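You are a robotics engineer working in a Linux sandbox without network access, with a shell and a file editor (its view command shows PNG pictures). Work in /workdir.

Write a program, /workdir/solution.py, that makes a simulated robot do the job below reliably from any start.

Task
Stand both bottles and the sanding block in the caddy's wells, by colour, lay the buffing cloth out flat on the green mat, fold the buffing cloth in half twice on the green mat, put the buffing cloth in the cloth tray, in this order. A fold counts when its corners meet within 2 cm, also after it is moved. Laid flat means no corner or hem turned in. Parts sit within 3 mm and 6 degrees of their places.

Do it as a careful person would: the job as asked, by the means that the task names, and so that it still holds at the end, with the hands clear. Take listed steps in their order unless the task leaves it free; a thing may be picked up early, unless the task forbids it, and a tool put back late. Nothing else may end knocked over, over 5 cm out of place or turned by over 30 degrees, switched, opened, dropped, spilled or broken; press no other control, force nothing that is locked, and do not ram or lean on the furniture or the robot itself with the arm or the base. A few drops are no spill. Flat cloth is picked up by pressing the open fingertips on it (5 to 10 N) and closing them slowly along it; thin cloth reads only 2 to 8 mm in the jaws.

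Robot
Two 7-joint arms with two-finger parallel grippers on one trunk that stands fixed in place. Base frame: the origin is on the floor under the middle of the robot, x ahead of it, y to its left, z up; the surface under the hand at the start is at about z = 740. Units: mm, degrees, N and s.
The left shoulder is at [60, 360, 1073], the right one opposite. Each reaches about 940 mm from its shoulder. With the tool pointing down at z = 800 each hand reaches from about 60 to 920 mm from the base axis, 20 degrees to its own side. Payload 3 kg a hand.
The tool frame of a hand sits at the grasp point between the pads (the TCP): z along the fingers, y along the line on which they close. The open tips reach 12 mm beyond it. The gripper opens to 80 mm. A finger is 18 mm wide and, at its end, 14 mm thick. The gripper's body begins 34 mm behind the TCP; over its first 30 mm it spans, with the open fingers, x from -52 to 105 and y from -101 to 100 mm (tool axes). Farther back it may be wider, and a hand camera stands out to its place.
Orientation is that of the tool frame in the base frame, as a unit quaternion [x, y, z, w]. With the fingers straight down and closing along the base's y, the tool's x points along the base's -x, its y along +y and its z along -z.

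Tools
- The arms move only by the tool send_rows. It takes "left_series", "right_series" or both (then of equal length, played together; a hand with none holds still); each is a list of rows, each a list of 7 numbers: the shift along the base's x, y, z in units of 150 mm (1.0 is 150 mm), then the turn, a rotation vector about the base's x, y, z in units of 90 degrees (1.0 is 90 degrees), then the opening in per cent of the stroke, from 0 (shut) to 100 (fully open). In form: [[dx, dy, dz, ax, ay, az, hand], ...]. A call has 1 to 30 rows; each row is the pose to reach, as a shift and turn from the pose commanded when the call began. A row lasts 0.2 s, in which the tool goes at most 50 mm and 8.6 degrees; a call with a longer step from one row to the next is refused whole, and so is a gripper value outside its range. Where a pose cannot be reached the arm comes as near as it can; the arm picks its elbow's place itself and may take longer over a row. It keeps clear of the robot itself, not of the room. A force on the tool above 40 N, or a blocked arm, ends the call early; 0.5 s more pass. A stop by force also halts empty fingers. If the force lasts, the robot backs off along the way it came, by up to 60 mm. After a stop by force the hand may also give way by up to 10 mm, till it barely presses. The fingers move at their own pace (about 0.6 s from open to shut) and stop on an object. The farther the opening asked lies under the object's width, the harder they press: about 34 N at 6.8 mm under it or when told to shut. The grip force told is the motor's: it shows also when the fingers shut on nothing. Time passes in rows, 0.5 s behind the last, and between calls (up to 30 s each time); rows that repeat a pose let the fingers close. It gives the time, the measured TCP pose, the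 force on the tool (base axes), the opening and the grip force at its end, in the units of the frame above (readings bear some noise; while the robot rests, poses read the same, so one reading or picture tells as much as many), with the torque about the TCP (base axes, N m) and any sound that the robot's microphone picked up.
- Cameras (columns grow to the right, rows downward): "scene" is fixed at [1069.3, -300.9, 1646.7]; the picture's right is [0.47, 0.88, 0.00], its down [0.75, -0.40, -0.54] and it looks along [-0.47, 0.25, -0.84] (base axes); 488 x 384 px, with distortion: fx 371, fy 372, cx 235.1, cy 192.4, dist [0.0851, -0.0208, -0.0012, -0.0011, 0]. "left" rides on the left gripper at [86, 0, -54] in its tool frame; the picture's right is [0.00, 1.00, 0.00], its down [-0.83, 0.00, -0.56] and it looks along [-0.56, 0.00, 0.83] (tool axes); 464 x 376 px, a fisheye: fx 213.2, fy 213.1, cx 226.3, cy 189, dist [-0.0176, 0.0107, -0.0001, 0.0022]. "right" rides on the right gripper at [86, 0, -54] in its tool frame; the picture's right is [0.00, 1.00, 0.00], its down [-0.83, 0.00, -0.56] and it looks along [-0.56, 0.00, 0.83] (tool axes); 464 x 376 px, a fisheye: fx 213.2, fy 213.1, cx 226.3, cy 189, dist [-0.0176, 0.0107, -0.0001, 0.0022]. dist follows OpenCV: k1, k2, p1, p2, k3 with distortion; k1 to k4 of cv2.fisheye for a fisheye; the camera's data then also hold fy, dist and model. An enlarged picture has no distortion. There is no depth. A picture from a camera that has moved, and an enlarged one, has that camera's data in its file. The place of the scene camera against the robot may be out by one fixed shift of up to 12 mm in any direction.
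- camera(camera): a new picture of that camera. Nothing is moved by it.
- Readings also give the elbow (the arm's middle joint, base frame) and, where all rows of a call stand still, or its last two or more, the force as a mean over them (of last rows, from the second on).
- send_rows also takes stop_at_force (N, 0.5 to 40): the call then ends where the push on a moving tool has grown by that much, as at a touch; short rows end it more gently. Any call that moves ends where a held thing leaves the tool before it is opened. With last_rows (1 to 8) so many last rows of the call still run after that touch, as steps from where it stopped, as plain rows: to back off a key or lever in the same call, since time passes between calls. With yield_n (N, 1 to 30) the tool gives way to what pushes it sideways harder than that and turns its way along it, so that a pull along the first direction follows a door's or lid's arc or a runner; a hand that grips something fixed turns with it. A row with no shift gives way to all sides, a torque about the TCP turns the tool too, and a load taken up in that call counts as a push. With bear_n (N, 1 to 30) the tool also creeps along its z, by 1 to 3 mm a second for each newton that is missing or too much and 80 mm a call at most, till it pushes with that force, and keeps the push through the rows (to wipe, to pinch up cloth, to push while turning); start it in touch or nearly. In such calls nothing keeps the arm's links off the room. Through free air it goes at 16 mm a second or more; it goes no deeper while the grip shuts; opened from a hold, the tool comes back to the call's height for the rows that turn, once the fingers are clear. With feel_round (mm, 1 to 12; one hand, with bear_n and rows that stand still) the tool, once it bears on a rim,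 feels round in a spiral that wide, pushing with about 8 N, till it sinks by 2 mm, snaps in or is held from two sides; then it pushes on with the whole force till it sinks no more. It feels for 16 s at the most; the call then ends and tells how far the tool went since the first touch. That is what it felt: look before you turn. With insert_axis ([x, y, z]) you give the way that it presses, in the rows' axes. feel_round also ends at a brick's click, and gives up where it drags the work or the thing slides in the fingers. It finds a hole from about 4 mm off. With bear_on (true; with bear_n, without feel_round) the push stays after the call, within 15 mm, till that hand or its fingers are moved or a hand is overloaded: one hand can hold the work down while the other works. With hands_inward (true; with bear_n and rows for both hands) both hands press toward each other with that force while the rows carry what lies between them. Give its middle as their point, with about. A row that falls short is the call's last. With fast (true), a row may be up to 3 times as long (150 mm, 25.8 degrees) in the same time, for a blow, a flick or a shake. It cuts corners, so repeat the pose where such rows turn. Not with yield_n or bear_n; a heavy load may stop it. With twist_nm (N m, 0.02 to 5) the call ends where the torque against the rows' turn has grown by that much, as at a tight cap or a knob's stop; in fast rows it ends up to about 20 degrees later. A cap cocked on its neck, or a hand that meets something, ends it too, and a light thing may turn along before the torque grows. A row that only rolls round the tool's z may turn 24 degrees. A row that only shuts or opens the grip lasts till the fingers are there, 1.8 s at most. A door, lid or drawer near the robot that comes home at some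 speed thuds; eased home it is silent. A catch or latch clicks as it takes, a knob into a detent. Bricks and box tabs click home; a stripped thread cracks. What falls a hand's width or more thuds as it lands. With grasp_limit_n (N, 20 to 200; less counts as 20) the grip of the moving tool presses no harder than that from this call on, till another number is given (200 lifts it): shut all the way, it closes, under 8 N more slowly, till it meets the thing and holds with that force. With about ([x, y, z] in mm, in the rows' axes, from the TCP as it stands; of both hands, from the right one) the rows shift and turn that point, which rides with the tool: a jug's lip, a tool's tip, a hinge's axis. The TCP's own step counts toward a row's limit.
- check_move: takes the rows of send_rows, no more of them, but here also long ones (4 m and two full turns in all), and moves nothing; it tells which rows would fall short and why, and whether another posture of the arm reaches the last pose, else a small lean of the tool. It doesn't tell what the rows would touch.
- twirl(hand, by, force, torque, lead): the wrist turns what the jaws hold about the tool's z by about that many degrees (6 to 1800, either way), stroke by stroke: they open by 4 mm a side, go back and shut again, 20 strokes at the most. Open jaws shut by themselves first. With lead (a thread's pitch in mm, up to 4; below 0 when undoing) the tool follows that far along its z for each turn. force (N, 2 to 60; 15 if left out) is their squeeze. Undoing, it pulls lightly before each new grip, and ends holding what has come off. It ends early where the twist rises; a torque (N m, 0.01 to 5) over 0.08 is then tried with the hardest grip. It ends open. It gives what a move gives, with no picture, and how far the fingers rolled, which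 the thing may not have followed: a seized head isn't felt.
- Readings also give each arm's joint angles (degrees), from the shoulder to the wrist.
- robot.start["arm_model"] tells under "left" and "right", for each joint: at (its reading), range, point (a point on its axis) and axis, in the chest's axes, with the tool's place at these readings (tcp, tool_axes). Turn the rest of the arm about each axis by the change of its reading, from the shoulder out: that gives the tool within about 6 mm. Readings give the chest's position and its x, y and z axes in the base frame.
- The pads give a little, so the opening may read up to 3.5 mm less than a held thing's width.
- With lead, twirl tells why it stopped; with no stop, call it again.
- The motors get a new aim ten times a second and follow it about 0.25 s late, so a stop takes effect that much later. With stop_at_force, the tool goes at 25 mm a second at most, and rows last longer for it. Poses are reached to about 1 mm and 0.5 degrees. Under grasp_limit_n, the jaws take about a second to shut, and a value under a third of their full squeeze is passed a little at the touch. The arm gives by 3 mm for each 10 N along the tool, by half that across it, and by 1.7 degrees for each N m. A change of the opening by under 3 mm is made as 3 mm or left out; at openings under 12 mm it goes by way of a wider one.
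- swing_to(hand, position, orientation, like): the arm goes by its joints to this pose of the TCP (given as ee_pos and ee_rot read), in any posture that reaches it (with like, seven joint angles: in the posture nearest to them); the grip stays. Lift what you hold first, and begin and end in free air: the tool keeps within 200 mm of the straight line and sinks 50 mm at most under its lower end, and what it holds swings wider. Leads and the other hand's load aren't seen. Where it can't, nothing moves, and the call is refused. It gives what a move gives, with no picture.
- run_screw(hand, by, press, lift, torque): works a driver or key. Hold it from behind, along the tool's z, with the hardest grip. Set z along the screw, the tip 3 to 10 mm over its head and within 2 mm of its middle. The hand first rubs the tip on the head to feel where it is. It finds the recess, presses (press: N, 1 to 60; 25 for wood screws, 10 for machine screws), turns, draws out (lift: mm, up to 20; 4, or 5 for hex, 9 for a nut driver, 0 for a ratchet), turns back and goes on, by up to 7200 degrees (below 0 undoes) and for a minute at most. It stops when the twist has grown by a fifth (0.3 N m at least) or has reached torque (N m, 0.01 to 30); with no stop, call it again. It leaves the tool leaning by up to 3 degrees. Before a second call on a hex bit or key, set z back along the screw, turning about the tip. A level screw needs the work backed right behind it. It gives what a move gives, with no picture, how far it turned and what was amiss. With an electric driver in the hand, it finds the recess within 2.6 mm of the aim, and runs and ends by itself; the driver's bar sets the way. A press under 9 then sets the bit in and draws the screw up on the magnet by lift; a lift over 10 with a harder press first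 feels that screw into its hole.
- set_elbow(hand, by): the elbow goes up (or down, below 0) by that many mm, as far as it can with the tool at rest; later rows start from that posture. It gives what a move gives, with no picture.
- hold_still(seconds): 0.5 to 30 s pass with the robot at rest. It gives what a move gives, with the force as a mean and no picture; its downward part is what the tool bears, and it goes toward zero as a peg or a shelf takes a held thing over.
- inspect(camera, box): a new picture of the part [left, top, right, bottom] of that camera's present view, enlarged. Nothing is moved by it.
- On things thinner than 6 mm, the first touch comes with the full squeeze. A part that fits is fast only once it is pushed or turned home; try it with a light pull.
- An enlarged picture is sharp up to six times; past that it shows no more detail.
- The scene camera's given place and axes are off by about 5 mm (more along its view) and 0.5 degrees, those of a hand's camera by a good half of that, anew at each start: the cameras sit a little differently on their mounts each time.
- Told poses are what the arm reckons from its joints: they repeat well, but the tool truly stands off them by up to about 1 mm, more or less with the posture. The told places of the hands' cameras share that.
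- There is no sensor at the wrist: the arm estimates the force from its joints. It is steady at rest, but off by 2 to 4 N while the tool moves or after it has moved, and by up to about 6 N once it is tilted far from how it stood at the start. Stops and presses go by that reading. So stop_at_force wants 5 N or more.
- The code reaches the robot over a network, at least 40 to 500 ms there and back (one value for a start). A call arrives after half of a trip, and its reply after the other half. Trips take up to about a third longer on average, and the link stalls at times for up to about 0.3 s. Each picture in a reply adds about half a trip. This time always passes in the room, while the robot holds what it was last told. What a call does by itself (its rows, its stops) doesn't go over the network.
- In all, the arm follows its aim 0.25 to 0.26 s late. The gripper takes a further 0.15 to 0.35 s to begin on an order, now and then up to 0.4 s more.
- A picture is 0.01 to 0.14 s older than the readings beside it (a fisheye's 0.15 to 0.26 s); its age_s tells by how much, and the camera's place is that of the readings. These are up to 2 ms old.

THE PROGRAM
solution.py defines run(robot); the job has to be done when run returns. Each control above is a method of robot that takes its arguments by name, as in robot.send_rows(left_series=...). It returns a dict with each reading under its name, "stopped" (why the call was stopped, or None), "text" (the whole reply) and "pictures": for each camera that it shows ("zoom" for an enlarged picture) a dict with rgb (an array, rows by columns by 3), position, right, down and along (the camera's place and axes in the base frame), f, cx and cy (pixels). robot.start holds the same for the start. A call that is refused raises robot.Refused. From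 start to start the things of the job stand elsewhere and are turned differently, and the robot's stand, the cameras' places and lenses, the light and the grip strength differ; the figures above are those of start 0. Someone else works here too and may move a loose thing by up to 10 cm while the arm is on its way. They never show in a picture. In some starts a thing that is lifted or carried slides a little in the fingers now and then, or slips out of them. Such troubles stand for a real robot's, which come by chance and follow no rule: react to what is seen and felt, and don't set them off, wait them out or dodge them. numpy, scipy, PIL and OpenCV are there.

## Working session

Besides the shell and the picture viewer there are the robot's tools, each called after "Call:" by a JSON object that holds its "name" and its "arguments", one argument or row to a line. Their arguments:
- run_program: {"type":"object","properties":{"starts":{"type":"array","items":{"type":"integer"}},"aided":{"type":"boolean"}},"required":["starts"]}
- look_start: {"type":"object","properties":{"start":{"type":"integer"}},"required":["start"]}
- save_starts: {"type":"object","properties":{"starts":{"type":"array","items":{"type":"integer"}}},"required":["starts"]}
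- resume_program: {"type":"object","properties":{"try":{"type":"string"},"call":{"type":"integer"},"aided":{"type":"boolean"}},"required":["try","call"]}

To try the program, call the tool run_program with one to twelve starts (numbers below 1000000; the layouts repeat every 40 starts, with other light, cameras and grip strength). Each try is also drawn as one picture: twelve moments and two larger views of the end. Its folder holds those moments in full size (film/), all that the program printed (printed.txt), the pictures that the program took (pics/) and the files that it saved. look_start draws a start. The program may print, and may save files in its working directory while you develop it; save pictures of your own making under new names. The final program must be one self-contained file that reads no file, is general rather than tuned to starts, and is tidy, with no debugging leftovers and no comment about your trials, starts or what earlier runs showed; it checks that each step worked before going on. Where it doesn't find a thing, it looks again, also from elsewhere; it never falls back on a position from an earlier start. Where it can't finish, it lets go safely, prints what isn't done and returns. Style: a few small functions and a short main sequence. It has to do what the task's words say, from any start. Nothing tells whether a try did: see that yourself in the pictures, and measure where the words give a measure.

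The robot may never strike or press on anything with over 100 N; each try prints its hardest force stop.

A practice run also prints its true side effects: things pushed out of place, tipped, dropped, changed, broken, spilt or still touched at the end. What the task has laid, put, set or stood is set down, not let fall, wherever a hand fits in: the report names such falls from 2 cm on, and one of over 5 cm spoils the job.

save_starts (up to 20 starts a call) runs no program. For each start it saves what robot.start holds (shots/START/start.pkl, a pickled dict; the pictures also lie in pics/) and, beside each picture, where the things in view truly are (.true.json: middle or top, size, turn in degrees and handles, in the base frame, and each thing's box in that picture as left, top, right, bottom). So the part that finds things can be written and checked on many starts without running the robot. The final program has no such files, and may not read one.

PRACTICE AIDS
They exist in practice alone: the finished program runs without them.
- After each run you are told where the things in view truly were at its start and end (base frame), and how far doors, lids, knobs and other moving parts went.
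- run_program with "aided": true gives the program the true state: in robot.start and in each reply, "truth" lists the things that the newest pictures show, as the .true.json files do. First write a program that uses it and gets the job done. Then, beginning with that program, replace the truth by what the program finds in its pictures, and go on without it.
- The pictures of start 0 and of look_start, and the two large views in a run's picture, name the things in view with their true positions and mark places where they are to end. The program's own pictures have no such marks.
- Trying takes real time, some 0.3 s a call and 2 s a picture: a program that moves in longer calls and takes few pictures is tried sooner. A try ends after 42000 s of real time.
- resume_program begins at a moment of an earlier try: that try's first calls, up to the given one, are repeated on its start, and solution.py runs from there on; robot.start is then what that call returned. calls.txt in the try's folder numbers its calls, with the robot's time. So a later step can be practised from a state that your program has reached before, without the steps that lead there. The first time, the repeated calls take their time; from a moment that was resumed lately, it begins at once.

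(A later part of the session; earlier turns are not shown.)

```bash
cd /workdir; cat src/c1_partsee.py src/c2_parts.py
```

```text
# ---------------------------------------------------------------- seeing the caddy and its parts

WELL_FLOOR, WELL_RIM = BENCH + 8, BENCH + 28
PLATE = box_body(190, 72, 0, 8)
ELBOW_IN = 40           # the elbow is swung toward the mat, away from what stands beyond the caddy


class Shape:
    """One way in which a part can rest: its coloured body, and its convex pieces with 1 for the coloured ones.
    A fallen part has its top toward its own x."""

    def __init__(self, body, pieces=None, fallen=False):
        self.body, self.pieces, self.fallen = body, pieces or [(body, 1)], fallen
        self.size, self.top = np.ptp(body, axis=0), max(p[:, 2].max() for p, _ in self.pieces)
        self.round = len(body) > 8 and not fallen
        if len(body) > 8:
            self.skin = np.vstack([p[1::4] for p, _ in self.pieces] + [body[::6]])
        else:
            self.skin = np.array([(2 * a + b) / 3 for a in body[1::2] for b in body[1::2]])


class Part:
    """A thing for the caddy, with its well's place along the caddy and that well's sleeve."""

    def __init__(self, name, colour, shapes, well, sleeve):
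        self.name, self.colour, self.shapes, self.well = name, colour, shapes, well
        self.sleeve = sleeve + [well, 0, 0]
        self.shape, self.place, self.dropped = shapes[0], None, False

    def seat(self, caddy):
        return np.array([*(caddy[:2] + self.well * way(caddy[3])), WELL_FLOOR, caddy[3]])


def bottle(name, colour, width, label, shoulder, well):
    def lying(points):
        return points[:, ::-1] + [-shoulder / 2, 0, width / 2]

    body = round_body(width, 1, shoulder)
    pieces = [(round_body(width, 0, 31), 1), (round_body(width, 31, label), 0),
              (round_body(width, label, shoulder), 1), (round_body(22, shoulder + 8, shoulder + 24), 0)]
    shapes = [Shape(body, pieces), Shape(lying(body), [(lying(p), c) for p, c in pieces], True)]
    return Part(name, colour, shapes, well, round_body(width + 9.8, 8, 28))


def make_parts():
    block = [Shape(box_body(49.5, 29.5, 0, 46)), Shape(box_body(46, 49.5, 0, 30), fallen=True)]
    return [Part('sanding block', 'yellow', block, -58, box_body(59, 39, 8, 28)),
            bottle('sealant bottle', 'red', 34, 59, 68, 4), bottle('polish bottle', 'green', 44, 64, 76, 62)]


def likeness(cam, mask, pieces):
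    """How well a colour's mask agrees with pieces that are put in their places, from 0 to 1."""
    drawn, near = np.zeros((2, *mask.shape), np.uint8)
    for distance, points, shade in sorted(((norm(p.mean(0) - cam['position']), p, c) for p, c in pieces),
                                          key=lambda e: -e[0]):
        hull = cv2.convexHull(np.clip(project(cam, points), -999, 999).round().astype(np.int32))
        cv2.fillConvexPoly(drawn, hull, shade)
        cv2.polylines(cv2.fillConvexPoly(near, hull, 1), [hull], True, 1, int(12 * cam['f'] / distance) + 1)
    seen = mask & near
    cross = cv2.getStructuringElement(cv2.MORPH_CROSS, (3, 3))
    return float(np.prod([(a & cv2.dilate(b, cross)).sum() / max(a.sum(), 1) for a, b in ((seen, drawn), (drawn, seen))]))


def peaks(image, apart, least):
    """The cells of an image's local maxima, the highest first."""
    cells = zip(*np.nonzero((image == ndimage.maximum_filter(image, apart)) & (image > least)))
    return sorted(cells, key=lambda cell: -image[cell])


def fit_part(cam, mask, shape, guess):
    """The likeness and the place of a part's shape, fitted from a guess."""
    place = fit([(cam, mask, shape.body)], guess, (16, 10, 6, 3))[0]
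    return likeness(cam, mask, [(put(p, place), c) for p, c in shape.pieces]), place


def spot_part(cam, part, caddy):
    """Notes where and how a part rests on the bench. Tells whether it was found."""
    mask = colour_mask(cam['rgb'], part.colour)
    plan = Plan(cam, caddy, 450, BENCH + 0.6 * part.shapes[0].size[2], 2.0)
    patches = ndimage.binary_fill_holes(colour_mask(plan.rgb, part.colour) & plan.seen).astype(np.uint8)
    patches &= 1 - cv2.dilate(cv2.erode(patches, np.ones((35, 35))), np.ones((55, 55)))
    patches = ndimage.binary_opening(patches).astype(np.float32)
    blobs = cv2.GaussianBlur(patches, (0, 0), 9) - cv2.GaussianBlur(patches, (0, 0), 20)
    spots = plan.place([cell[::-1] for cell in peaks(blobs, 15, 0.05)])
    best = 0.5
    for shape in part.shapes:
        if best > 0.6 and not part.dropped:
            break
        turns = (0,) if shape.round else range(0, 360 if len(shape.pieces) > 1 else 180, 45)
        foot = shape.pieces[0][0][:, 0].mean()
        for xy, turn in itertools.product(sorted(spots, key=lambda s: norm(s - caddy[:2]))[:6], turns):
            score, place = fit_part(cam, mask, shape, [*(xy - foot * way(turn)), BENCH, turn])
            score -= max(0, norm(place[:2] - caddy[:2]) - 280) / 700
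            if score > best and norm(place[:2] - part.seat(caddy)[:2]) > 35:
                best, part.shape, part.place = score, shape, place
    log('  ', part.name, part.place is not None and part.place.round(1), round(best, 2), part.shape.fallen)
    return best > 0.5


def spot_clutter(cam, caddy, mat):
    """Points over the large dark things beyond the caddy, and a fence before the rest of the bench."""
    plan = Plan(cam, caddy, 480, BENCH, 4.0)
    dark = ndimage.binary_closing(colour_mask(plan.rgb, 'dark') & plan.seen, iterations=2)
    dark = ndimage.binary_dilation(ndimage.binary_opening(dark, iterations=5), iterations=12, mask=dark)
    dark = ndimage.binary_dilation(dark, iterations=2)
    border = plan.points[(dark & ~ndimage.binary_erosion(dark)).ravel()][::3]
    beyond = mat.axes[1] * np.sign(mat.local(caddy[:2])[1])
    border = border[(border[:, :2] - caddy[:2]) @ beyond > 150]
    fence = [[*(caddy[:2] + u * mat.axes[0] + 305 * beyond), z] for u in range(-480, 481, 40) for z in (900, 1000, 1100)]
    return np.vstack([border + [0, 0, z] for z in (40, 85, 130)] + [fence])


def caddy_views(cams, parts):
    bodies = [('dark', PLATE)] + [(p.colour, p.sleeve) for p in parts]
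    return [(cam, colour_mask(cam['rgb'], colour), body) for cam in cams for colour, body in bodies]


def spot_caddy(cam, parts, around):
    """The place of the dark plate that bears the coloured wells, or None."""
    plan = Plan(cam, around, 280, WELL_FLOOR, 3.0)
    cover = plan.seen * np.maximum(colour_mask(plan.rgb, 'dark'),
                                   0.6 * np.max([colour_mask(plan.rgb, p.colour) for p in parts], 0))
    cells = np.stack(np.mgrid[-40:41, -40:41][::-1], -1) * plan.grain
    scores = []
    for turn in range(0, 180, 6):
        inset = Rect((0, 0), turn, np.ptp(PLATE, axis=0)[:2]).inset(cells)
        plate, margin = inset > 0, (inset < -4) & (inset > -20)
        scores.append(cv2.filter2D(cover, -1, plate / plate.sum() - margin / margin.sum()))
    guesses = [[*plan.place(cell[::-1])[0], BENCH, 6 * np.argmax([s[cell] for s in scores]) + flip]
               for cell in peaks(np.max(scores, 0), 41, 0)[:4] for flip in (0, 180)]
    views = caddy_views([cam], parts)
    place, share, _ = max((fit(views, guess) for guess in guesses), key=lambda f: f[1], default=(None, 0, None))
    log('caddy', place.round(1), round(share, 2), np.max(scores).round(2))
    return place if share > 0.25 else None


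def look_over_parts(rig, hand, centre, attempt):
    """A wide picture of the bench round a point; each attempt takes it from another place."""
    out = outward(hand, centre)
    target = centre + (20, 90, -70)[attempt % 3] * out + (0, 60, -60)[attempt % 3] * left_of(out)
    rig.move({hand: [changed(rig.aim[hand], z=max(rig.aim[hand][2], 1050)),
                     view_pose([*target, BENCH], 530, heading(out))]}, hold=1)
    rig.settle(hand, ELBOW_IN)
    return picture(rig, hand, put(box_body(620, 520, 0, 0), [*centre, BENCH, heading(out)]) if attempt < 3 else None)


def look_closely(rig, hand, place, body, turn=0, lean=0, distance=280):
    out = outward(hand, place)
    q = view_pose([*place[:2], WELL_RIM], distance, heading(out) - SIDE[hand] * turn, lean * out)
    rig.move({hand: [q]}, hold=2)
    return picture(rig, hand, put(body, place))


def calibrate(rig, hand, parts, caddy):
    """Views the empty caddy from three sides, which tells how the camera sits on the hand."""
    cams = [look_closely(rig, hand, caddy, box_body(220, 100, 0, 30), *view)
            for view in ((150, 28, 260), (80, 10, 220), (0, 0, 280))]
    place, share, mount = fit(caddy_views(cams, parts), caddy, (12, 6, 3, 2), with_mount=True)
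    log('calibrated', place.round(1), round(share, 2), mount.round(2))
    if share > 0.6:
        rig.mount[hand] += mount
    return share > 0.6


def check_caddy(rig, hand, parts, caddy):
    """A close look at the caddy. Returns its exact place and the parts that are not in their wells."""
    def seated(part):
        mask, sleeve = colour_mask(cam['rgb'], part.colour), [(put(part.sleeve, caddy), 1)]
        home, perched = (likeness(cam, mask, sleeve + [(put(p + [0, 0, z], part.seat(caddy)), c)
                                                       for p, c in part.shapes[0].pieces]) for z in (0, 20))
        log('   seated?', part.name, round(home, 2), round(perched, 2), round(likeness(cam, mask, sleeve), 2))
        return home > max(0.5, perched - 0.05, likeness(cam, mask, sleeve))

    cam = look_closely(rig, hand, caddy, box_body(220, 100, 0, 100), 70, 10)
    dbg_pic(rig, 'close')
    caddy = fit(caddy_views([cam], parts), caddy)[0]
    loose = [p for p in parts if not seated(p)]
    caddy = fit(caddy_views([cam], loose), caddy, (4, 2))[0]
    log('close', caddy.round(1), rig.robot.T.get('polishing caddy', {}).get('centre'))
    for part in set(parts) - set(loose):
        part.shape, part.place = part.shapes[0], part.seat(caddy)
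    return caddy, loose


def find_block_top(rig, hand, part):
    """Looks round a block that has fallen for the face with the lettering, which is its top."""
    out = heading(outward(hand, part.place))
    first = wrap(SIDE[hand] * (out - part.place[3]) + 45 + 45, 90) - 45
    cams = [look_closely(rig, hand, part.place, box_body(80, 80, 0, 50), turn, 0, 190) for turn in (first, first + 180)]
    dbg_pic(rig, 'blocktop')
    views = [(cam, colour_mask(cam['rgb'], part.colour)) for cam in cams]
    on_end = Shape(box_body(46, 29.5, 0, 49.5), fallen=True)
    (place, _, _), shape = max(((fit([(*v, s.body) for v in views], part.place + [0, 0, 0, turn]), s)
                                for s in part.shapes + [on_end] for turn in (0, 90)), key=lambda f: f[0][1])
    grid = np.stack(np.mgrid[-0.35:0.35:30j, -0.35:0.35:30j], -1).reshape(-1, 2)
    ink = {}
    for axis, sign, turn in ((2, 1, None), (0, 1, 0), (1, 1, 90), (0, -1, 180), (1, -1, 270)):
        face = put((np.insert(grid, axis, sign / 2, 1) + [0, 0, 0.5]) * shape.size, place)
        normal = face.mean(0) - put(shape.body, place).mean(0)
        cam = max(cams, key=lambda c: unit(c['position'] - face.mean(0)) @ normal)
        shade = ndimage.map_coordinates(cam['rgb'][..., 0].astype(float), project(cam, face).T[::-1], order=1)
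        ink[turn] = np.mean(shade < 0.62 * np.median(shade))
    turn = max(ink, key=ink.get)
    log('ink', {k: round(float(v), 3) for k, v in ink.items()}, shape.size, place.round())
    if ink[turn] < 0.02:
        part.shape, part.place = Shape(shape.body, fallen=True), place
    elif turn is None:
        part.shape, part.place = part.shapes[0], place
    else:
        part.shape, part.place = on_end if shape.top > 40 else shape, place + [0, 0, 0, turn]


# ---------------------------------------------------------------- filling the caddy

PLAY = 22.0             # by which the open fingers are wider than a part
SLIDE = 21.0            # room under a carried part, which may slide in the fingers


def holding(hand, shape, place, yaw, tilt, depth):
    """The pose that holds a part at a place; the fingers tilt about the line on which they close."""
    width = shape.size[1 if shape.round or abs(wrap(yaw - place[3], 180)) < 45 else 0]
    return pose(place, place[2] + shape.top - depth, yaw_for(hand, place, yaw), tilt * way(yaw), width + PLAY)


def easiest(hand, poses, obstacles):
    return min(((awkwardness(hand, q, obstacles), q) for q in poses), key=lambda e: e[0])


def best_grasp(hand, part, seat, obstacles):
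    """The cost and the two poses of the best way to take a part and to seat it."""
    shape, options = part.shape, []
    grips = [(range(0, 360, 15), d) for d in (28, 21)] if shape.round else [((0, 180), 9), ((90, 270), 9)]
    for tilt in (0, -12, 12, -24, 24, -36, 36, -45, -54):
        if options and min(o[0] for o in options) < abs(tilt) / 3:
            break
        for rank, (turns, depth) in enumerate(grips):
            (to_take, take), (to_give, give) = (
                easiest(hand, [holding(hand, shape, p, p[3] + turn, tilt, depth) for turn in turns], obstacles)
                for p in (part.place, seat))
            options.append((to_take + to_give + abs(tilt) / 3 + 8 * rank, take, give))
    return min(options, key=lambda o: o[0])


def surroundings(part, parts, caddy, clutter, seated=()):
    """Points over all that stands round a part, with some of the others thought of as seated."""
    others = [p for p in parts if p is not part]
    return np.vstack([clutter] + [put(p.sleeve[1::2], caddy) for p in others]
                     + [put(p.shape.skin, p.seat(caddy) if p in seated else p.place) for p in others])


def next_part(hand, parts, loose, caddy, clutter):
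    """Picks the order that leaves the hand most room. Returns its first part with its cost and poses."""
    orders = [[(p, frozenset(order[:i])) for i, p in enumerate(order)] for order in itertools.permutations(loose)]
    plans = {(p, done): best_grasp(hand, p, p.seat(caddy), surroundings(p, parts, caddy, clutter, done))
             for p, done in set(itertools.chain(*orders))}
    order = min(orders, key=lambda steps: sum(plans[s][0] for s in steps))
    log('order', [(s[0].name, round(plans[s][0])) for s in order])
    return (order[0][0], *plans[order[0]])


def grips(rig, hand, q):
    """Whether the fingers press on a thing as wide as the one that a pose was made for."""
    return abs(rig.opening(hand) + 1 - (q[6] - PLAY)) < 5 and rig.read[hand + '_gripper_force'] > 8


def take_part(rig, hand, part, q):
    """Hovers over a part, makes sure that it is still there, and grips it."""
    rig.move({hand: [changed(q, z=BENCH + 290), changed(q, z=BENCH + 180)]})
    if not rig.move({hand: [changed(q, z=BENCH + part.shape.top + 28)]}, hold=2, exact=True, stop_at_force=12):
        cam = picture(rig, hand)
        score, place = fit_part(cam, colour_mask(cam['rgb'], part.colour), part.shape, part.place)
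        turn = 0 if part.shape.round else place[3] - part.place[3]
        log('hover', part.name, (place - part.place).round(1), round(score, 2), q.round())
        dbg_pic(rig, 'hover')
        q = changed(q, xy=put(q[:3] - part.place[:3], [*place[:3], turn])[:2], yaw=q[3] + turn,
                    lean=q[4:6] @ way(q[3]) * way(q[3] + turn))
        if (score > 0.5 and norm(place[:2] - part.place[:2]) < 14
                and not rig.move({hand: [q]}, step=20, exact=True, stop_at_force=10)):
            rig.grip([hand], [q[6] - PLAY + 4, 0, 0])
            log('grip', rig.opening(hand), rig.read[hand + '_gripper_force'], rig.pos(hand))
            if grips(rig, hand, q):
                return True
            rig.grip([hand], [q[6]])
    rig.rise(hand, BENCH + 180)
    return False


def carry_way(shape, start, goal, vias, obstacles):
    """Poses that carry an upright part by way of some points, no higher than what is in the way calls for."""
    corners = np.array([start[:2], *vias, goal[:2]])
    run = np.r_[0, np.cumsum(np.linalg.norm(np.diff(corners, axis=0), axis=1))]
    tilt, foot = goal[4:6] @ way(goal[3]), min(start[2], goal[2])
    path, lifts, berth = [], [], np.linalg.norm(shape.body[:, :2], axis=1).max() + 12
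    for t in np.linspace(0, 1, 3 + int(max(abs(goal[3] - start[3]) / 7, run[-1] / 22))):
        yaw = start[3] + t * (goal[3] - start[3])
        q = pose([np.interp(t * run[-1], run, c) for c in corners.T], foot, yaw, tilt * way(yaw), 0)
        lift = max([BENCH, *obstacles[np.linalg.norm(obstacles[:, :2] - q[:2], axis=1) < berth, 2]]) - BENCH + SLIDE
        while lift < 130 and clearance(changed(q, z=foot + lift, gap=goal[6] - PLAY), obstacles) < 9:
            lift += 12
        path.append(q)
        lifts.append(min(lift, 150))
    lifts[0], lifts[-1] = max(lifts[0], start[2] - foot), max(lifts[-1], WELL_RIM - BENCH + SLIDE)
    return [changed(q, z=foot + lift) for q, lift in zip(path, ndimage.maximum_filter1d(lifts, 3))]


def lower_part(rig, hand, goal):
    """Lowers the held part till it stands, feeling for the hole if it meets a rim. Tells whether it went down."""
    def height():
        return rig.pos(hand)[2] - goal[2]

    if rig.move({hand: [changed(goal, z=goal[2] + 20 + SLIDE, gap=0)]}, step=20, exact=True) or not grips(rig, hand, goal):
        return False
    rig.move({hand: [changed(goal, z=goal[2] - 2, gap=0)]}, step=5, exact=True, stop_at_force=8)
    log('seat', (rig.pos(hand) - goal[:3]).round(1), rig.read[hand + '_ft_force'])
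    for _ in range(2):
        if 3 < height() < 19 and grips(rig, hand, goal):
            rig.move({hand: [changed(rig.measured(hand, 0), z=goal[2] - 1)]}, step=3, exact=True, stop_at_force=10)
            log('pushed', (rig.pos(hand) - goal[:3]).round(1))
    if 13 < height() < 26 and grips(rig, hand, goal):
        rig.grip([hand], [0] * 3, bear_n=10, feel_round=6, insert_axis=[0, 0, -1])
        log('felt', (rig.pos(hand) - goal[:3]).round(1))
    return height() <= 13


def release_part(rig, hand, q):
    rig.grip([hand], [min(max(rig.opening(hand), q[6] - PLAY - 3) + 16, 80)])
    rig.rise(hand, max(rig.pos(hand)[2], BENCH + 170))


def seat_part(rig, hand, part, take, give, beside, obstacles):
    """Takes a part into its well from the side. One that has slid in the fingers or will not go in is stood back on the bench."""
    if not take_part(rig, hand, part, take):
        return
    start, gate = rig.aim[hand], give[:2] + 75 * beside
    detour = 90 * left_of(unit(gate - start[:2]))
    path = min((carry_way(part.shape, start, give, vias, obstacles) for vias in
                ([], [gate], *([(start[:2] + gate) / 2 + k * detour, gate] for k in (-1, 1)))),
               key=lambda poses: sum(q[2] - start[2] + 10 for q in poses))
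    stopped = rig.move({hand: path}, step=28, exact=True)
    log('carried', [int(q[2] - start[2]) for q in path], rig.opening(hand))
    if (stopped or not grips(rig, hand, give) or not lower_part(rig, hand, give)) and rig.opening(hand) > 15:
        reached = np.argmin([norm(q[:2] - rig.pos(hand)[:2]) for q in path])
        rig.move({hand: [changed(q, z=q[2] + SLIDE) for q in path[reached::-1]]}, step=28, exact=True)
        rig.move({hand: [start]}, step=5, exact=True, stop_at_force=8)
    part.dropped |= not grips(rig, hand, give)
    release_part(rig, hand, give)


def stand_up(rig, hand, part, obstacles):
    """Takes a fallen part near its top, turns it upright and sets it down."""
    shape, place = part.shape, part.place
    reach = shape.size[0] / 2 - 9
    xy, low, high = place[:2] + reach * way(place[3]), max(shape.top / 2, shape.top - 9 - 20 * (len(shape.pieces) > 1)), shape.size[0] - 9
    spots = [xy] + [xy + 60 * way(a) for a in range(0, 360, 60)]
    options = []
    for flip, tilt in itertools.product((1, -1), (10, 20, 28, 36, 45)):
        yaw, gap = place[3] + 90 - 90 * flip, shape.size[1] + PLAY
        after = flip * min(90 - tilt, 62 if high < 50 else 80)
        take = pose(xy, BENCH + low, yaw_for(hand, xy, yaw), -flip * tilt * way(yaw), gap)
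        cost, give = easiest(hand, [pose(s, BENCH + high + 1, yaw_for(hand, s, a), after * way(a), gap)
                                    for s in spots if np.linalg.norm(obstacles[:, :2] - s, axis=1).min() > 55 or s is xy
                                    for a in heading(flip * outward(hand, s)) + np.arange(-60, 61, 20)], obstacles)
        options.append((cost + awkwardness(hand, take, obstacles) + 0.3 * abs(after) + 90 - tilt - abs(after), take, give))
    cost, take, give = min(options, key=lambda o: o[0])
    log('stand up', round(cost), take.round(), give.round())
    if cost < 300 and take_part(rig, hand, part, take):
        take = rig.aim[hand]
        tilts = np.linspace(take[4:6] @ way(take[3]), give[4:6] @ way(give[3]), 20)
        path = [changed(q, z=BENCH + 210, lean=t * way(q[3]), gap=0) for q, t in zip(np.linspace(take, give, 20), tilts)]
        if not rig.move({hand: path + [changed(give, z=give[2] + 70, gap=0)]}, exact=True):
            rig.move({hand: [changed(give, z=give[2] - 3, gap=0)]}, step=5, exact=True, stop_at_force=6)
        log('stood', rig.pos(hand) - give[:3])
        release_part(rig, hand, give)


def fill_caddy(rig, mat, tray):
    """Stands the three parts in their wells. Returns points all over the filled caddy."""
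    side = -np.sign(mat.local(tray.centre)[1])
    hand, around = 'left' if side > 0 else 'right', mat.at(0, side * 310)
    parts = make_parts()
    loose, misses, calibrated = parts, 0, False
    for attempt in range(16):
        cam = look_over_parts(rig, hand, around, misses)
        dbg_pic(rig, 'wide')
        caddy = spot_caddy(cam, parts, around)
        misses += 1
        if misses > 7:
            break
        if caddy is None:
            continue
        around = (mat.at(0, side * 330) + caddy[:2]) / 2
        if not calibrated:
            calibrated = calibrate(rig, hand, parts, caddy)
            cam = remounted(cam, rig.mount[hand])
        caddy, loose = check_caddy(rig, hand, parts, caddy)
        sleeves = np.vstack([put(p.sleeve[1::2], caddy) for p in parts])
        if not loose:
            return np.vstack([put(p.shape.skin, p.place) for p in parts] + [sleeves])
        if not all(spot_part(cam, p, caddy) for p in loose):
            continue
        misses, clutter = 0, spot_clutter(cam, caddy, mat)
        if parts[0] in loose and parts[0].dropped:
            find_block_top(rig, hand, parts[0])
        rig.settle(hand, ELBOW_IN)
        fallen, upright = ([p for p in loose if p.shape.fallen == state] for state in (True, False))
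        part, cost, take, give = next_part(hand, parts, upright, caddy, clutter) if upright else [np.inf] * 4
        if fallen and cost > 100:
            part = fallen[attempt % len(fallen)]
        obstacles = np.vstack([surroundings(part, parts, caddy, clutter), sleeves])
        if part.shape.fallen:
            stand_up(rig, hand, part, obstacles)
        else:
            seat_part(rig, hand, part, take, give, side * mat.axes[1], obstacles)
    raise Failed('not in the caddy: ' + ', '.join(p.name for p in loose))
```

```bash
cd /workdir; cat src/d1_clothsee.py src/d2_stack.py
```

```text
# ---------------------------------------------------------------- seeing the cloth

def cloth_mask(plan, mat):
    """The largest orange patch of a map; on the mat, all that is not green belongs to it."""
    hue, sat, val = hsv(cv2.GaussianBlur(plan.rgb, (0, 0), 0.7))
    hue = np.where((val > 0.97) & (hue > 30), np.maximum(hue - 14, 30), hue)      # clipped red looks yellower
    orange = np.where((hue > 8) & (hue < 40) & (val > 0.08) & plan.seen, sat - 0.015 * (hue - 30), 0)
    labels, count = ndimage.label(ndimage.binary_closing(ndimage.binary_opening(orange > 0.62, iterations=2), iterations=5))
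    if not count:
        return labels > 0
    core = labels == 1 + np.argmax(np.bincount(labels.ravel())[1:])
    inset = mat.inset(plan.points[:, :2]).reshape(hue.shape)
    green = ndimage.binary_opening((hue > 90) & (hue < 190) & (sat > 0.25) & (inset > -12))
    on_mat = np.zeros(hue.shape, np.uint8)
    if green.any():
        cv2.fillConvexPoly(on_mat, cv2.convexHull(cv2.findNonZero(green.astype(np.uint8))), 1)
    on_mat = ndimage.binary_erosion(on_mat, iterations=2) | (inset > 10)
    pale = on_mat & ((hue < 70) | (hue > 340)) & (val > 0.12) & (sat > 0.12) & plan.seen
    return ndimage.binary_fill_holes(ndimage.binary_dilation(core, iterations=40, mask=pale | (orange > 0.56)))


def outline_of(plan, mask):
    """The mask's border, anticlockwise, a point every millimetre."""
    found = cv2.findContours(mask.astype(np.uint8), cv2.RETR_EXTERNAL, cv2.CHAIN_APPROX_NONE)[0]
    points = ndimage.gaussian_filter1d(plan.place(max(found, key=len)), 1.5, axis=0, mode='wrap')
    if cv2.contourArea(points.astype(np.float32), True) < 0:
        points = points[::-1]
    points = np.vstack([points, points[:1]])
    run = np.r_[0, np.cumsum(np.linalg.norm(np.diff(points, axis=0), axis=1))]
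    return np.stack([np.interp(np.arange(0, run[-1]), run, c) for c in points.T], 1)


def fit_line(points):
    middle = points.mean(0)
    direction = np.linalg.svd(points - middle, full_matrices=False)[2][0]
    return middle, direction * np.sign(direction @ (points[-1] - points[0]))


def straight_run(points, slack=3.5):
    """How many of the points, from the first on, lie along one line."""
    count = 25
    while count + 5 < len(points):
        middle, direction = fit_line(points[6:count + 5])
        if np.abs((points[6:count + 5] - middle) @ left_of(direction)).max() > slack + count / 100:
            break
        count += 5
    return count


class Corner:
    """A convex point of the outline, with the two edges that leave it."""

    def __init__(self, view, index, sharpness):
        ring = np.roll(view.outline, -index, axis=0)
        self.tip, self.sharpness = ring[0], sharpness
        self.sides = (ring, np.roll(ring[::-1], 1, axis=0))
        self.lengths = [straight_run(side[:340]) for side in self.sides]
        self.ways = [fit_line(side[6:min(n, 70)])[1] for side, n in zip(self.sides, self.lengths)]
        self.angle = (heading(self.ways[1]) - heading(self.ways[0])) % 360
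        self.inward = unit(self.ways[0] + self.ways[1])
        self.lights = [np.roll(view.light, -index)[::sign] for sign in (1, -1)]
        self.light = [light[8:max(n - 15, 25)].mean() for light, n in zip(self.lights, self.lengths)]
        self.doubt = min(60, 2 * max(0, abs(self.angle - 90) - 6, sharpness - 105) + 600 * max(0, 0.92 - min(self.light)))


class ClothView:
    """The cloth as seen from above."""

    def __init__(self, plan, mat):
        self.plan, self.mask = plan, cloth_mask(plan, mat)
        self.area = self.mask.sum() * plan.grain ** 2
        if self.area < 3000:
            raise Failed('the cloth is not in view')
        self.centre = np.array([plan.x[self.mask].mean(), plan.y[self.mask].mean()])
        self.outline = outline_of(plan, self.mask)
        self.whole = ndimage.binary_erosion(plan.seen, iterations=8)[self.mask].all()
        ahead, behind = (np.roll(self.outline, n, axis=0) - self.outline for n in (-14, 14))
        chord = ahead - behind
        self.normal = chord[:, ::-1] * [1, -1] / np.linalg.norm(chord, axis=1, keepdims=True)
        value = cv2.GaussianBlur(plan.rgb[..., 1].astype(np.float32), (0, 0), 1.5)
        near, far = (plan.sample(value, self.outline + d * self.normal) for d in (6, 22))
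        self.light = np.clip(near / np.maximum(far, 1), 0, 1.02)
        angle = np.degrees(np.arctan2(behind[:, 1], behind[:, 0]) - np.arctan2(ahead[:, 1], ahead[:, 0])) % 360
        sharp = (angle == ndimage.minimum_filter1d(angle, 25, mode='wrap')) & (angle < 145)
        self.corners = [Corner(self, i, angle[i]) for i in np.flatnonzero(sharp)]

    def curls(self):
        """How unevenly the cloth is lit just inside each point of its outline, as it is where a hem rolls up."""
        green, inner = self.plan.rgb[..., 1], ndimage.binary_erosion(self.mask, iterations=3).astype(np.float32)
        fine, broad = (cv2.GaussianBlur(green * inner, (0, 0), s) / (cv2.GaussianBlur(inner, (0, 0), s) + 1e-6) for s in (2, 25))
        band = np.array([self.plan.sample(fine / (broad + 1), self.outline - d * self.normal) for d in range(4, 23, 3)])
        return ndimage.uniform_filter1d(np.maximum(band.max(0), 1) - band.min(0), 11, mode='wrap')


class Quad:
    """Four straight sides fitted to an outline; the corners run anticlockwise from the near right one."""

    def __init__(self, outline):
        box = Rect(*np.array(cv2.minAreaRect(outline.astype(np.float32)), object)[[0, 2, 1]])
        corners = np.array([box.at(*(box.size / 2 * s)) for s in ((-1, -1), (1, -1), (1, 1), (-1, 1))])
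        normals, offsets = [], []
        for a, b in zip(corners, np.roll(corners, -1, axis=0)):
            along, across = (outline - (a + b) / 2) @ unit(b - a), (outline - a) @ left_of(unit(b - a))
            near = outline[(np.abs(along) < 0.36 * norm(b - a)) & (across < 35)]
            point, direction = fit_line(near if len(near) > 0.4 * norm(b - a) else np.array([a, b]))
            normals.append(left_of(direction))
            offsets.append(left_of(direction) @ point)
        self.corners = np.array([np.linalg.lstsq([normals[i - 1], normals[i]], [offsets[i - 1], offsets[i]])[0]
                                 for i in range(4)])
        self.outline, self.centre = outline, self.corners.mean(0)
        self.middles = (self.corners + np.roll(self.corners, -1, axis=0)) / 2
        self.spans = sorted(np.linalg.norm(self.middles[:2] - self.middles[2:], axis=1))
        self.blunt = max(np.linalg.norm(outline - c, axis=1).min() for c in self.corners)
        self.ragged = max(abs(cv2.pointPolygonTest(self.corners.astype(np.float32), p, True)) for p in outline[::3])
        log('  quad', self.corners.round().astype(int).tolist(), np.round(self.spans), round(self.blunt, 1), round(self.ragged, 1))

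    def inward(self, xy):
        """The way into the cloth from the corner that is nearest to a point."""
        corners = np.roll(self.corners, -np.linalg.norm(self.corners - xy, axis=1).argmin(), axis=0)
        return unit(unit(corners[1] - corners[0]) + unit(corners[3] - corners[0]))

    def matches(self, short, long, slack):
        return max(*np.abs(np.subtract(self.spans, (short, long))), self.blunt, self.ragged) < slack


def look_down(rig, hand, xy, half, turn=0, height=1.9):
    """An enlarged picture of the bench round a point, taken from above."""
    out = outward(hand, xy)
    for lean in range(-12, 40, 4):
        q = view_pose([*xy, MAT], max(height * half, 320), heading(out) - SIDE[hand] * turn, (lean + turn / 5) * out)
        if stretch(hand, q) < ARM_SPAN:
            break
    make_way(rig, hand)
    rig.move({hand: [changed(rig.aim[hand], z=max(rig.aim[hand][2], 950)), q]}, hold=1)
    rig.settle(hand)
    return picture(rig, hand, put(box_body(2 * half, 2 * half, 0, 0), [*xy, MAT, q[3]]))


def measure_mat(rig, hand, mat):
    """Views the mat from three sides, which also tells how the camera sits on the hand."""
    cams = [look_down(rig, hand, mat.centre, 260, *view) for view in ((150, 1.7), (75, 1.3), (0, 1.9))]
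    views = [(cam, colour_mask(cam['rgb'], 'green'), box_body(*MAT_SIZE, 0, MAT - BENCH)) for cam in cams]
    place, share, mount = fit(views, [*mat.centre, BENCH, mat.angle], (16, 8, 4, 2), with_mount=True)
    log('mat', hand, place.round(1).tolist(), round(share, 2), mount.round(2).tolist())
    if share < 0.5:
        return mat
    rig.mount[hand] += mount
    return Rect(place, place[3], MAT_SIZE)


def see_cloth(rig, mat, xy, half=235):
    return ClothView(Plan(look_down(rig, nearer_hand(xy), xy, half), xy, half + 40, MAT + 2), mat)


def find_cloth(rig, mat, tray):
    """A view of the whole cloth; it is looked for on the mat first, then round it."""
    for xy in (mat.at(-30, 0), tray.centre, mat.at(-230, 0), 2 * mat.centre - tray.centre, mat.at(150, 0)):
        try:
            view = see_cloth(rig, mat, xy)
            return view if view.whole else see_cloth(rig, mat, view.centre, 270)
        except Failed:
            continue
    raise Failed('the cloth was not found')


# ---------------------------------------------------------------- seeing the layers at a corner

ACROSS, OUT = np.arange(-55, 55, 0.5), np.arange(-85, 30, 0.5)[:, None]     # columns and rows of a corner's map
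RANDOM = np.random.default_rng(0)


def follow_hems(gain):
    """For each cell, the score of the best path that slopes down to it from the first column, and its last step."""
    steps = np.arange(-2, 7)[:, None]
    cost = np.where(steps < 1, 0.28, 0.02) * (steps - 1) ** 2
    scores, taken = [np.zeros(len(gain))], []
    for column in gain.T:
        options = np.pad(scores[-1], 6)[np.arange(len(gain)) + 6 - steps] - 0.03 * cost
        scores.append(0.03 * column + 0.97 * options.max(0))
        taken.append(steps[options.argmax(0), 0])
    return np.array(scores[1:]).T, np.array(taken).T


def trace_corner(hems, weight):
    """The innermost two hems that meet in a corner: how well they do so, and how far out they lie in each column."""
    passed = ndimage.shift(np.cumsum(np.clip(2 * hems - 0.6, 0, 1), axis=0), (5, 0), order=0)
    gain = weight * hems * (0.6 + 0.4 * np.exp(-passed / 1.5))
    left, right = follow_hems(gain), [m[:, ::-1] for m in follow_hems(gain[:, ::-1])]
    score = np.sqrt(left[0].clip(0) * right[0].clip(0))
    cell = np.unravel_index(score.argmax(), score.shape)
    rows = np.full(gain.shape[1], cell[0])
    for (_, taken), onward, end in ((left, -1, 0), (right, 1, len(rows) - 1)):
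        for k in range(cell[1], end, onward):
            rows[k + onward] = np.clip(rows[k] - taken[rows[k], k], 0, len(gain) - 1)
    return score[cell], ndimage.gaussian_filter1d(OUT[rows, 0], 2)


class CornerView:
    """A slanting picture of a corner, laid onto the floor: the hem of the top layer, which is a step from lit cloth
    down into shade, the rim of all layers, and the hems between. In a steeper picture the top hem lies farther out."""

    def __init__(self, cam, origin, axes, flatter=None):
        self.eye = (cam['position'] - origin) @ axes.T
        places = origin + ACROSS[:, None] * axes[0] + OUT[..., None] * axes[1]
        uv = project(cam, places.reshape(-1, 3)).astype(np.float32).reshape(len(OUT), -1, 2)
        red, green, blue = cv2.split(cv2.remap(cam['rgb'].astype(np.float32), uv, None, cv2.INTER_LINEAR,
                                               borderMode=cv2.BORDER_REPLICATE))
        light = np.log(0.6 * red + 0.4 * green + 12)
        light -= cv2.GaussianBlur(light, (0, 0), 4) / 2
        down, aside = (ndimage.gaussian_filter(light, 0.8, order) for order in ((1, 0), (0, 1)))
        steps = np.hypot(1.4 * down, aside) * (down < 0.3 * np.abs(aside))
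        steps *= ndimage.maximum_filter1d((red > 1.22 * green) & (red > 1.5 * blue), 7, axis=0)
        gain, weight = (40 * (OUT > flatter.hem - 3), np.interp(OUT - flatter.hem, (4, 28), (1, 0))) if flatter else (25, 1)
        self.neat, self.hem = trace_corner(np.clip(gain * steps - 0.3, 0, 1), weight)
        bare = (cv2.GaussianBlur(red - np.maximum(green, blue), (0, 0), 0.8) < 0) & (OUT > self.hem - 3)
        self.rim = np.where(bare.any(0), OUT[bare.argmax(0), 0], 1000)
        self.between = (steps == ndimage.maximum_filter1d(steps, 5, axis=0)) & (steps > 0.03) & (OUT > self.hem + 3) & (OUT < self.rim - 1)

    def seeming(self, points):
        """Where points above the floor show in the map."""
        return self.eye[:2] + (points[..., :2] - self.eye[:2]) * self.eye[2] / (self.eye[2] - points[..., 2:])

    def misfit(self, lower):
        """How badly each guess at the corners below the top layer explains the rim and the hems within it."""
        k, tips = np.flatnonzero(np.abs(ACROSS - np.clip(lower[..., 0].mean(), -40, 40)) < 28)[::4], self.seeming(lower)
        edges = np.maximum(np.maximum.accumulate(tips[..., 1:] - np.abs(ACROSS[k] - tips[..., :1]), axis=1), self.hem[k])
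        rows, columns = np.nonzero(self.between[:, k])
        misses = np.c_[edges[:, -1] + 0.8 - self.rim[k], np.abs(edges[..., columns] - OUT[rows, 0]).min(1).clip(0, 6)]
        return np.log1p(misses ** 2 / 4).sum(1) / len(k)


def look_at_corner(rig, corner, inward, slant):
    """An enlarged picture of a corner of the folded cloth from outside it, at a slant that shows its layers."""
    hand, xy = nearer_hand(corner), corner + 30 * inward
    q = view_pose([*xy, MAT], 320, yaw_for(hand, xy, heading(inward)), slant=slant)
    make_way(rig, hand)
    rig.move({hand: [changed(rig.aim[hand], z=max(rig.aim[hand][2], 930)), changed(q, z=max(q[2], 930)), q]}, hold=1)
    return picture(rig, hand, put(box_body(120, 120, 0, 20), [*xy, MAT, heading(inward) + 45]))


class Stack:
    """A corner of the cloth as two pictures show it, which tell where the tip of its top layer is and how high."""

    def __init__(self, rig, corner, inward, floor):
        self.origin, self.axes = np.array([*corner, floor]), np.array([[*left_of(inward), 0], [*-inward, 0], [0, 0, 1]])
        cams = [look_at_corner(rig, corner, inward, slant) for slant in (30, 48)]
        flat = CornerView(cams[1], self.origin, self.axes)
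        steep = CornerView(cams[0], self.origin, self.axes, flat)
        hem = np.c_[ACROSS, steep.hem, 0 * ACROSS]
        rays = hem + (steep.eye - hem) * np.arange(2, 35, 0.5)[:, None, None] / steep.eye[2]
        seen = flat.seeming(rays)
        hem = rays[np.abs(seen[..., 1] - np.interp(seen[..., 0], ACROSS, flat.hem)).argmin(0), range(len(hem))] - [0, 0, 2]
        self.tip = hem[ndimage.gaussian_filter1d(hem @ [0, 1, 0.2], 5).argmax()]
        self.views, self.neat, self.top = (flat, steep), flat.neat, self.origin + self.tip @ self.axes
        self.curl = self.tip[2] - np.percentile(hem[np.abs(ACROSS - self.tip[0]) < 35, 2], 20)
        self.dbg = cams  # DBG

    def sift(self, guesses, shear):
        """Takes many guesses at the corners of all layers, the top one first. Moves that one to where it is seen,
        and the others by these shares along with it; keeps the guesses that fit the pictures."""
        local = (guesses - self.origin) @ self.axes.T
        local += RANDOM.normal(shear, shear * (1 - shear) / 2, (*local.shape[:2], 1)) * (self.tip - local[:, :1])
        local[:, 1:, 2] = -np.sort(-RANDOM.uniform(0, self.tip[2] + 3, local[:, 1:, 2].shape))
        local[:, -1, 2] = 1 + RANDOM.exponential(1, len(local))
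        weights = np.exp(-5 * sum(view.misfit(local[:, 1:]) for view in self.views))
        return self.origin + RANDOM.choice(local, len(local), p=weights / weights.sum()) @ self.axes


def scattered(guesses, *spreads):
    """Guesses at corners, each moved at random by about its spread; with one spread, they move together."""
    shape = (8000, len(spreads), 1)
    return guesses + RANDOM.normal(size=(*shape[:2], 3)) * np.c_[list(spreads)] * RANDOM.choice([0.8, 0.8, 0.8, 1.8], shape)


def apart(guesses):
    """The widest distance between two corners in each guess."""
    return np.linalg.norm(guesses[:, :, None] - guesses[:, None], axis=3).max((1, 2))
```

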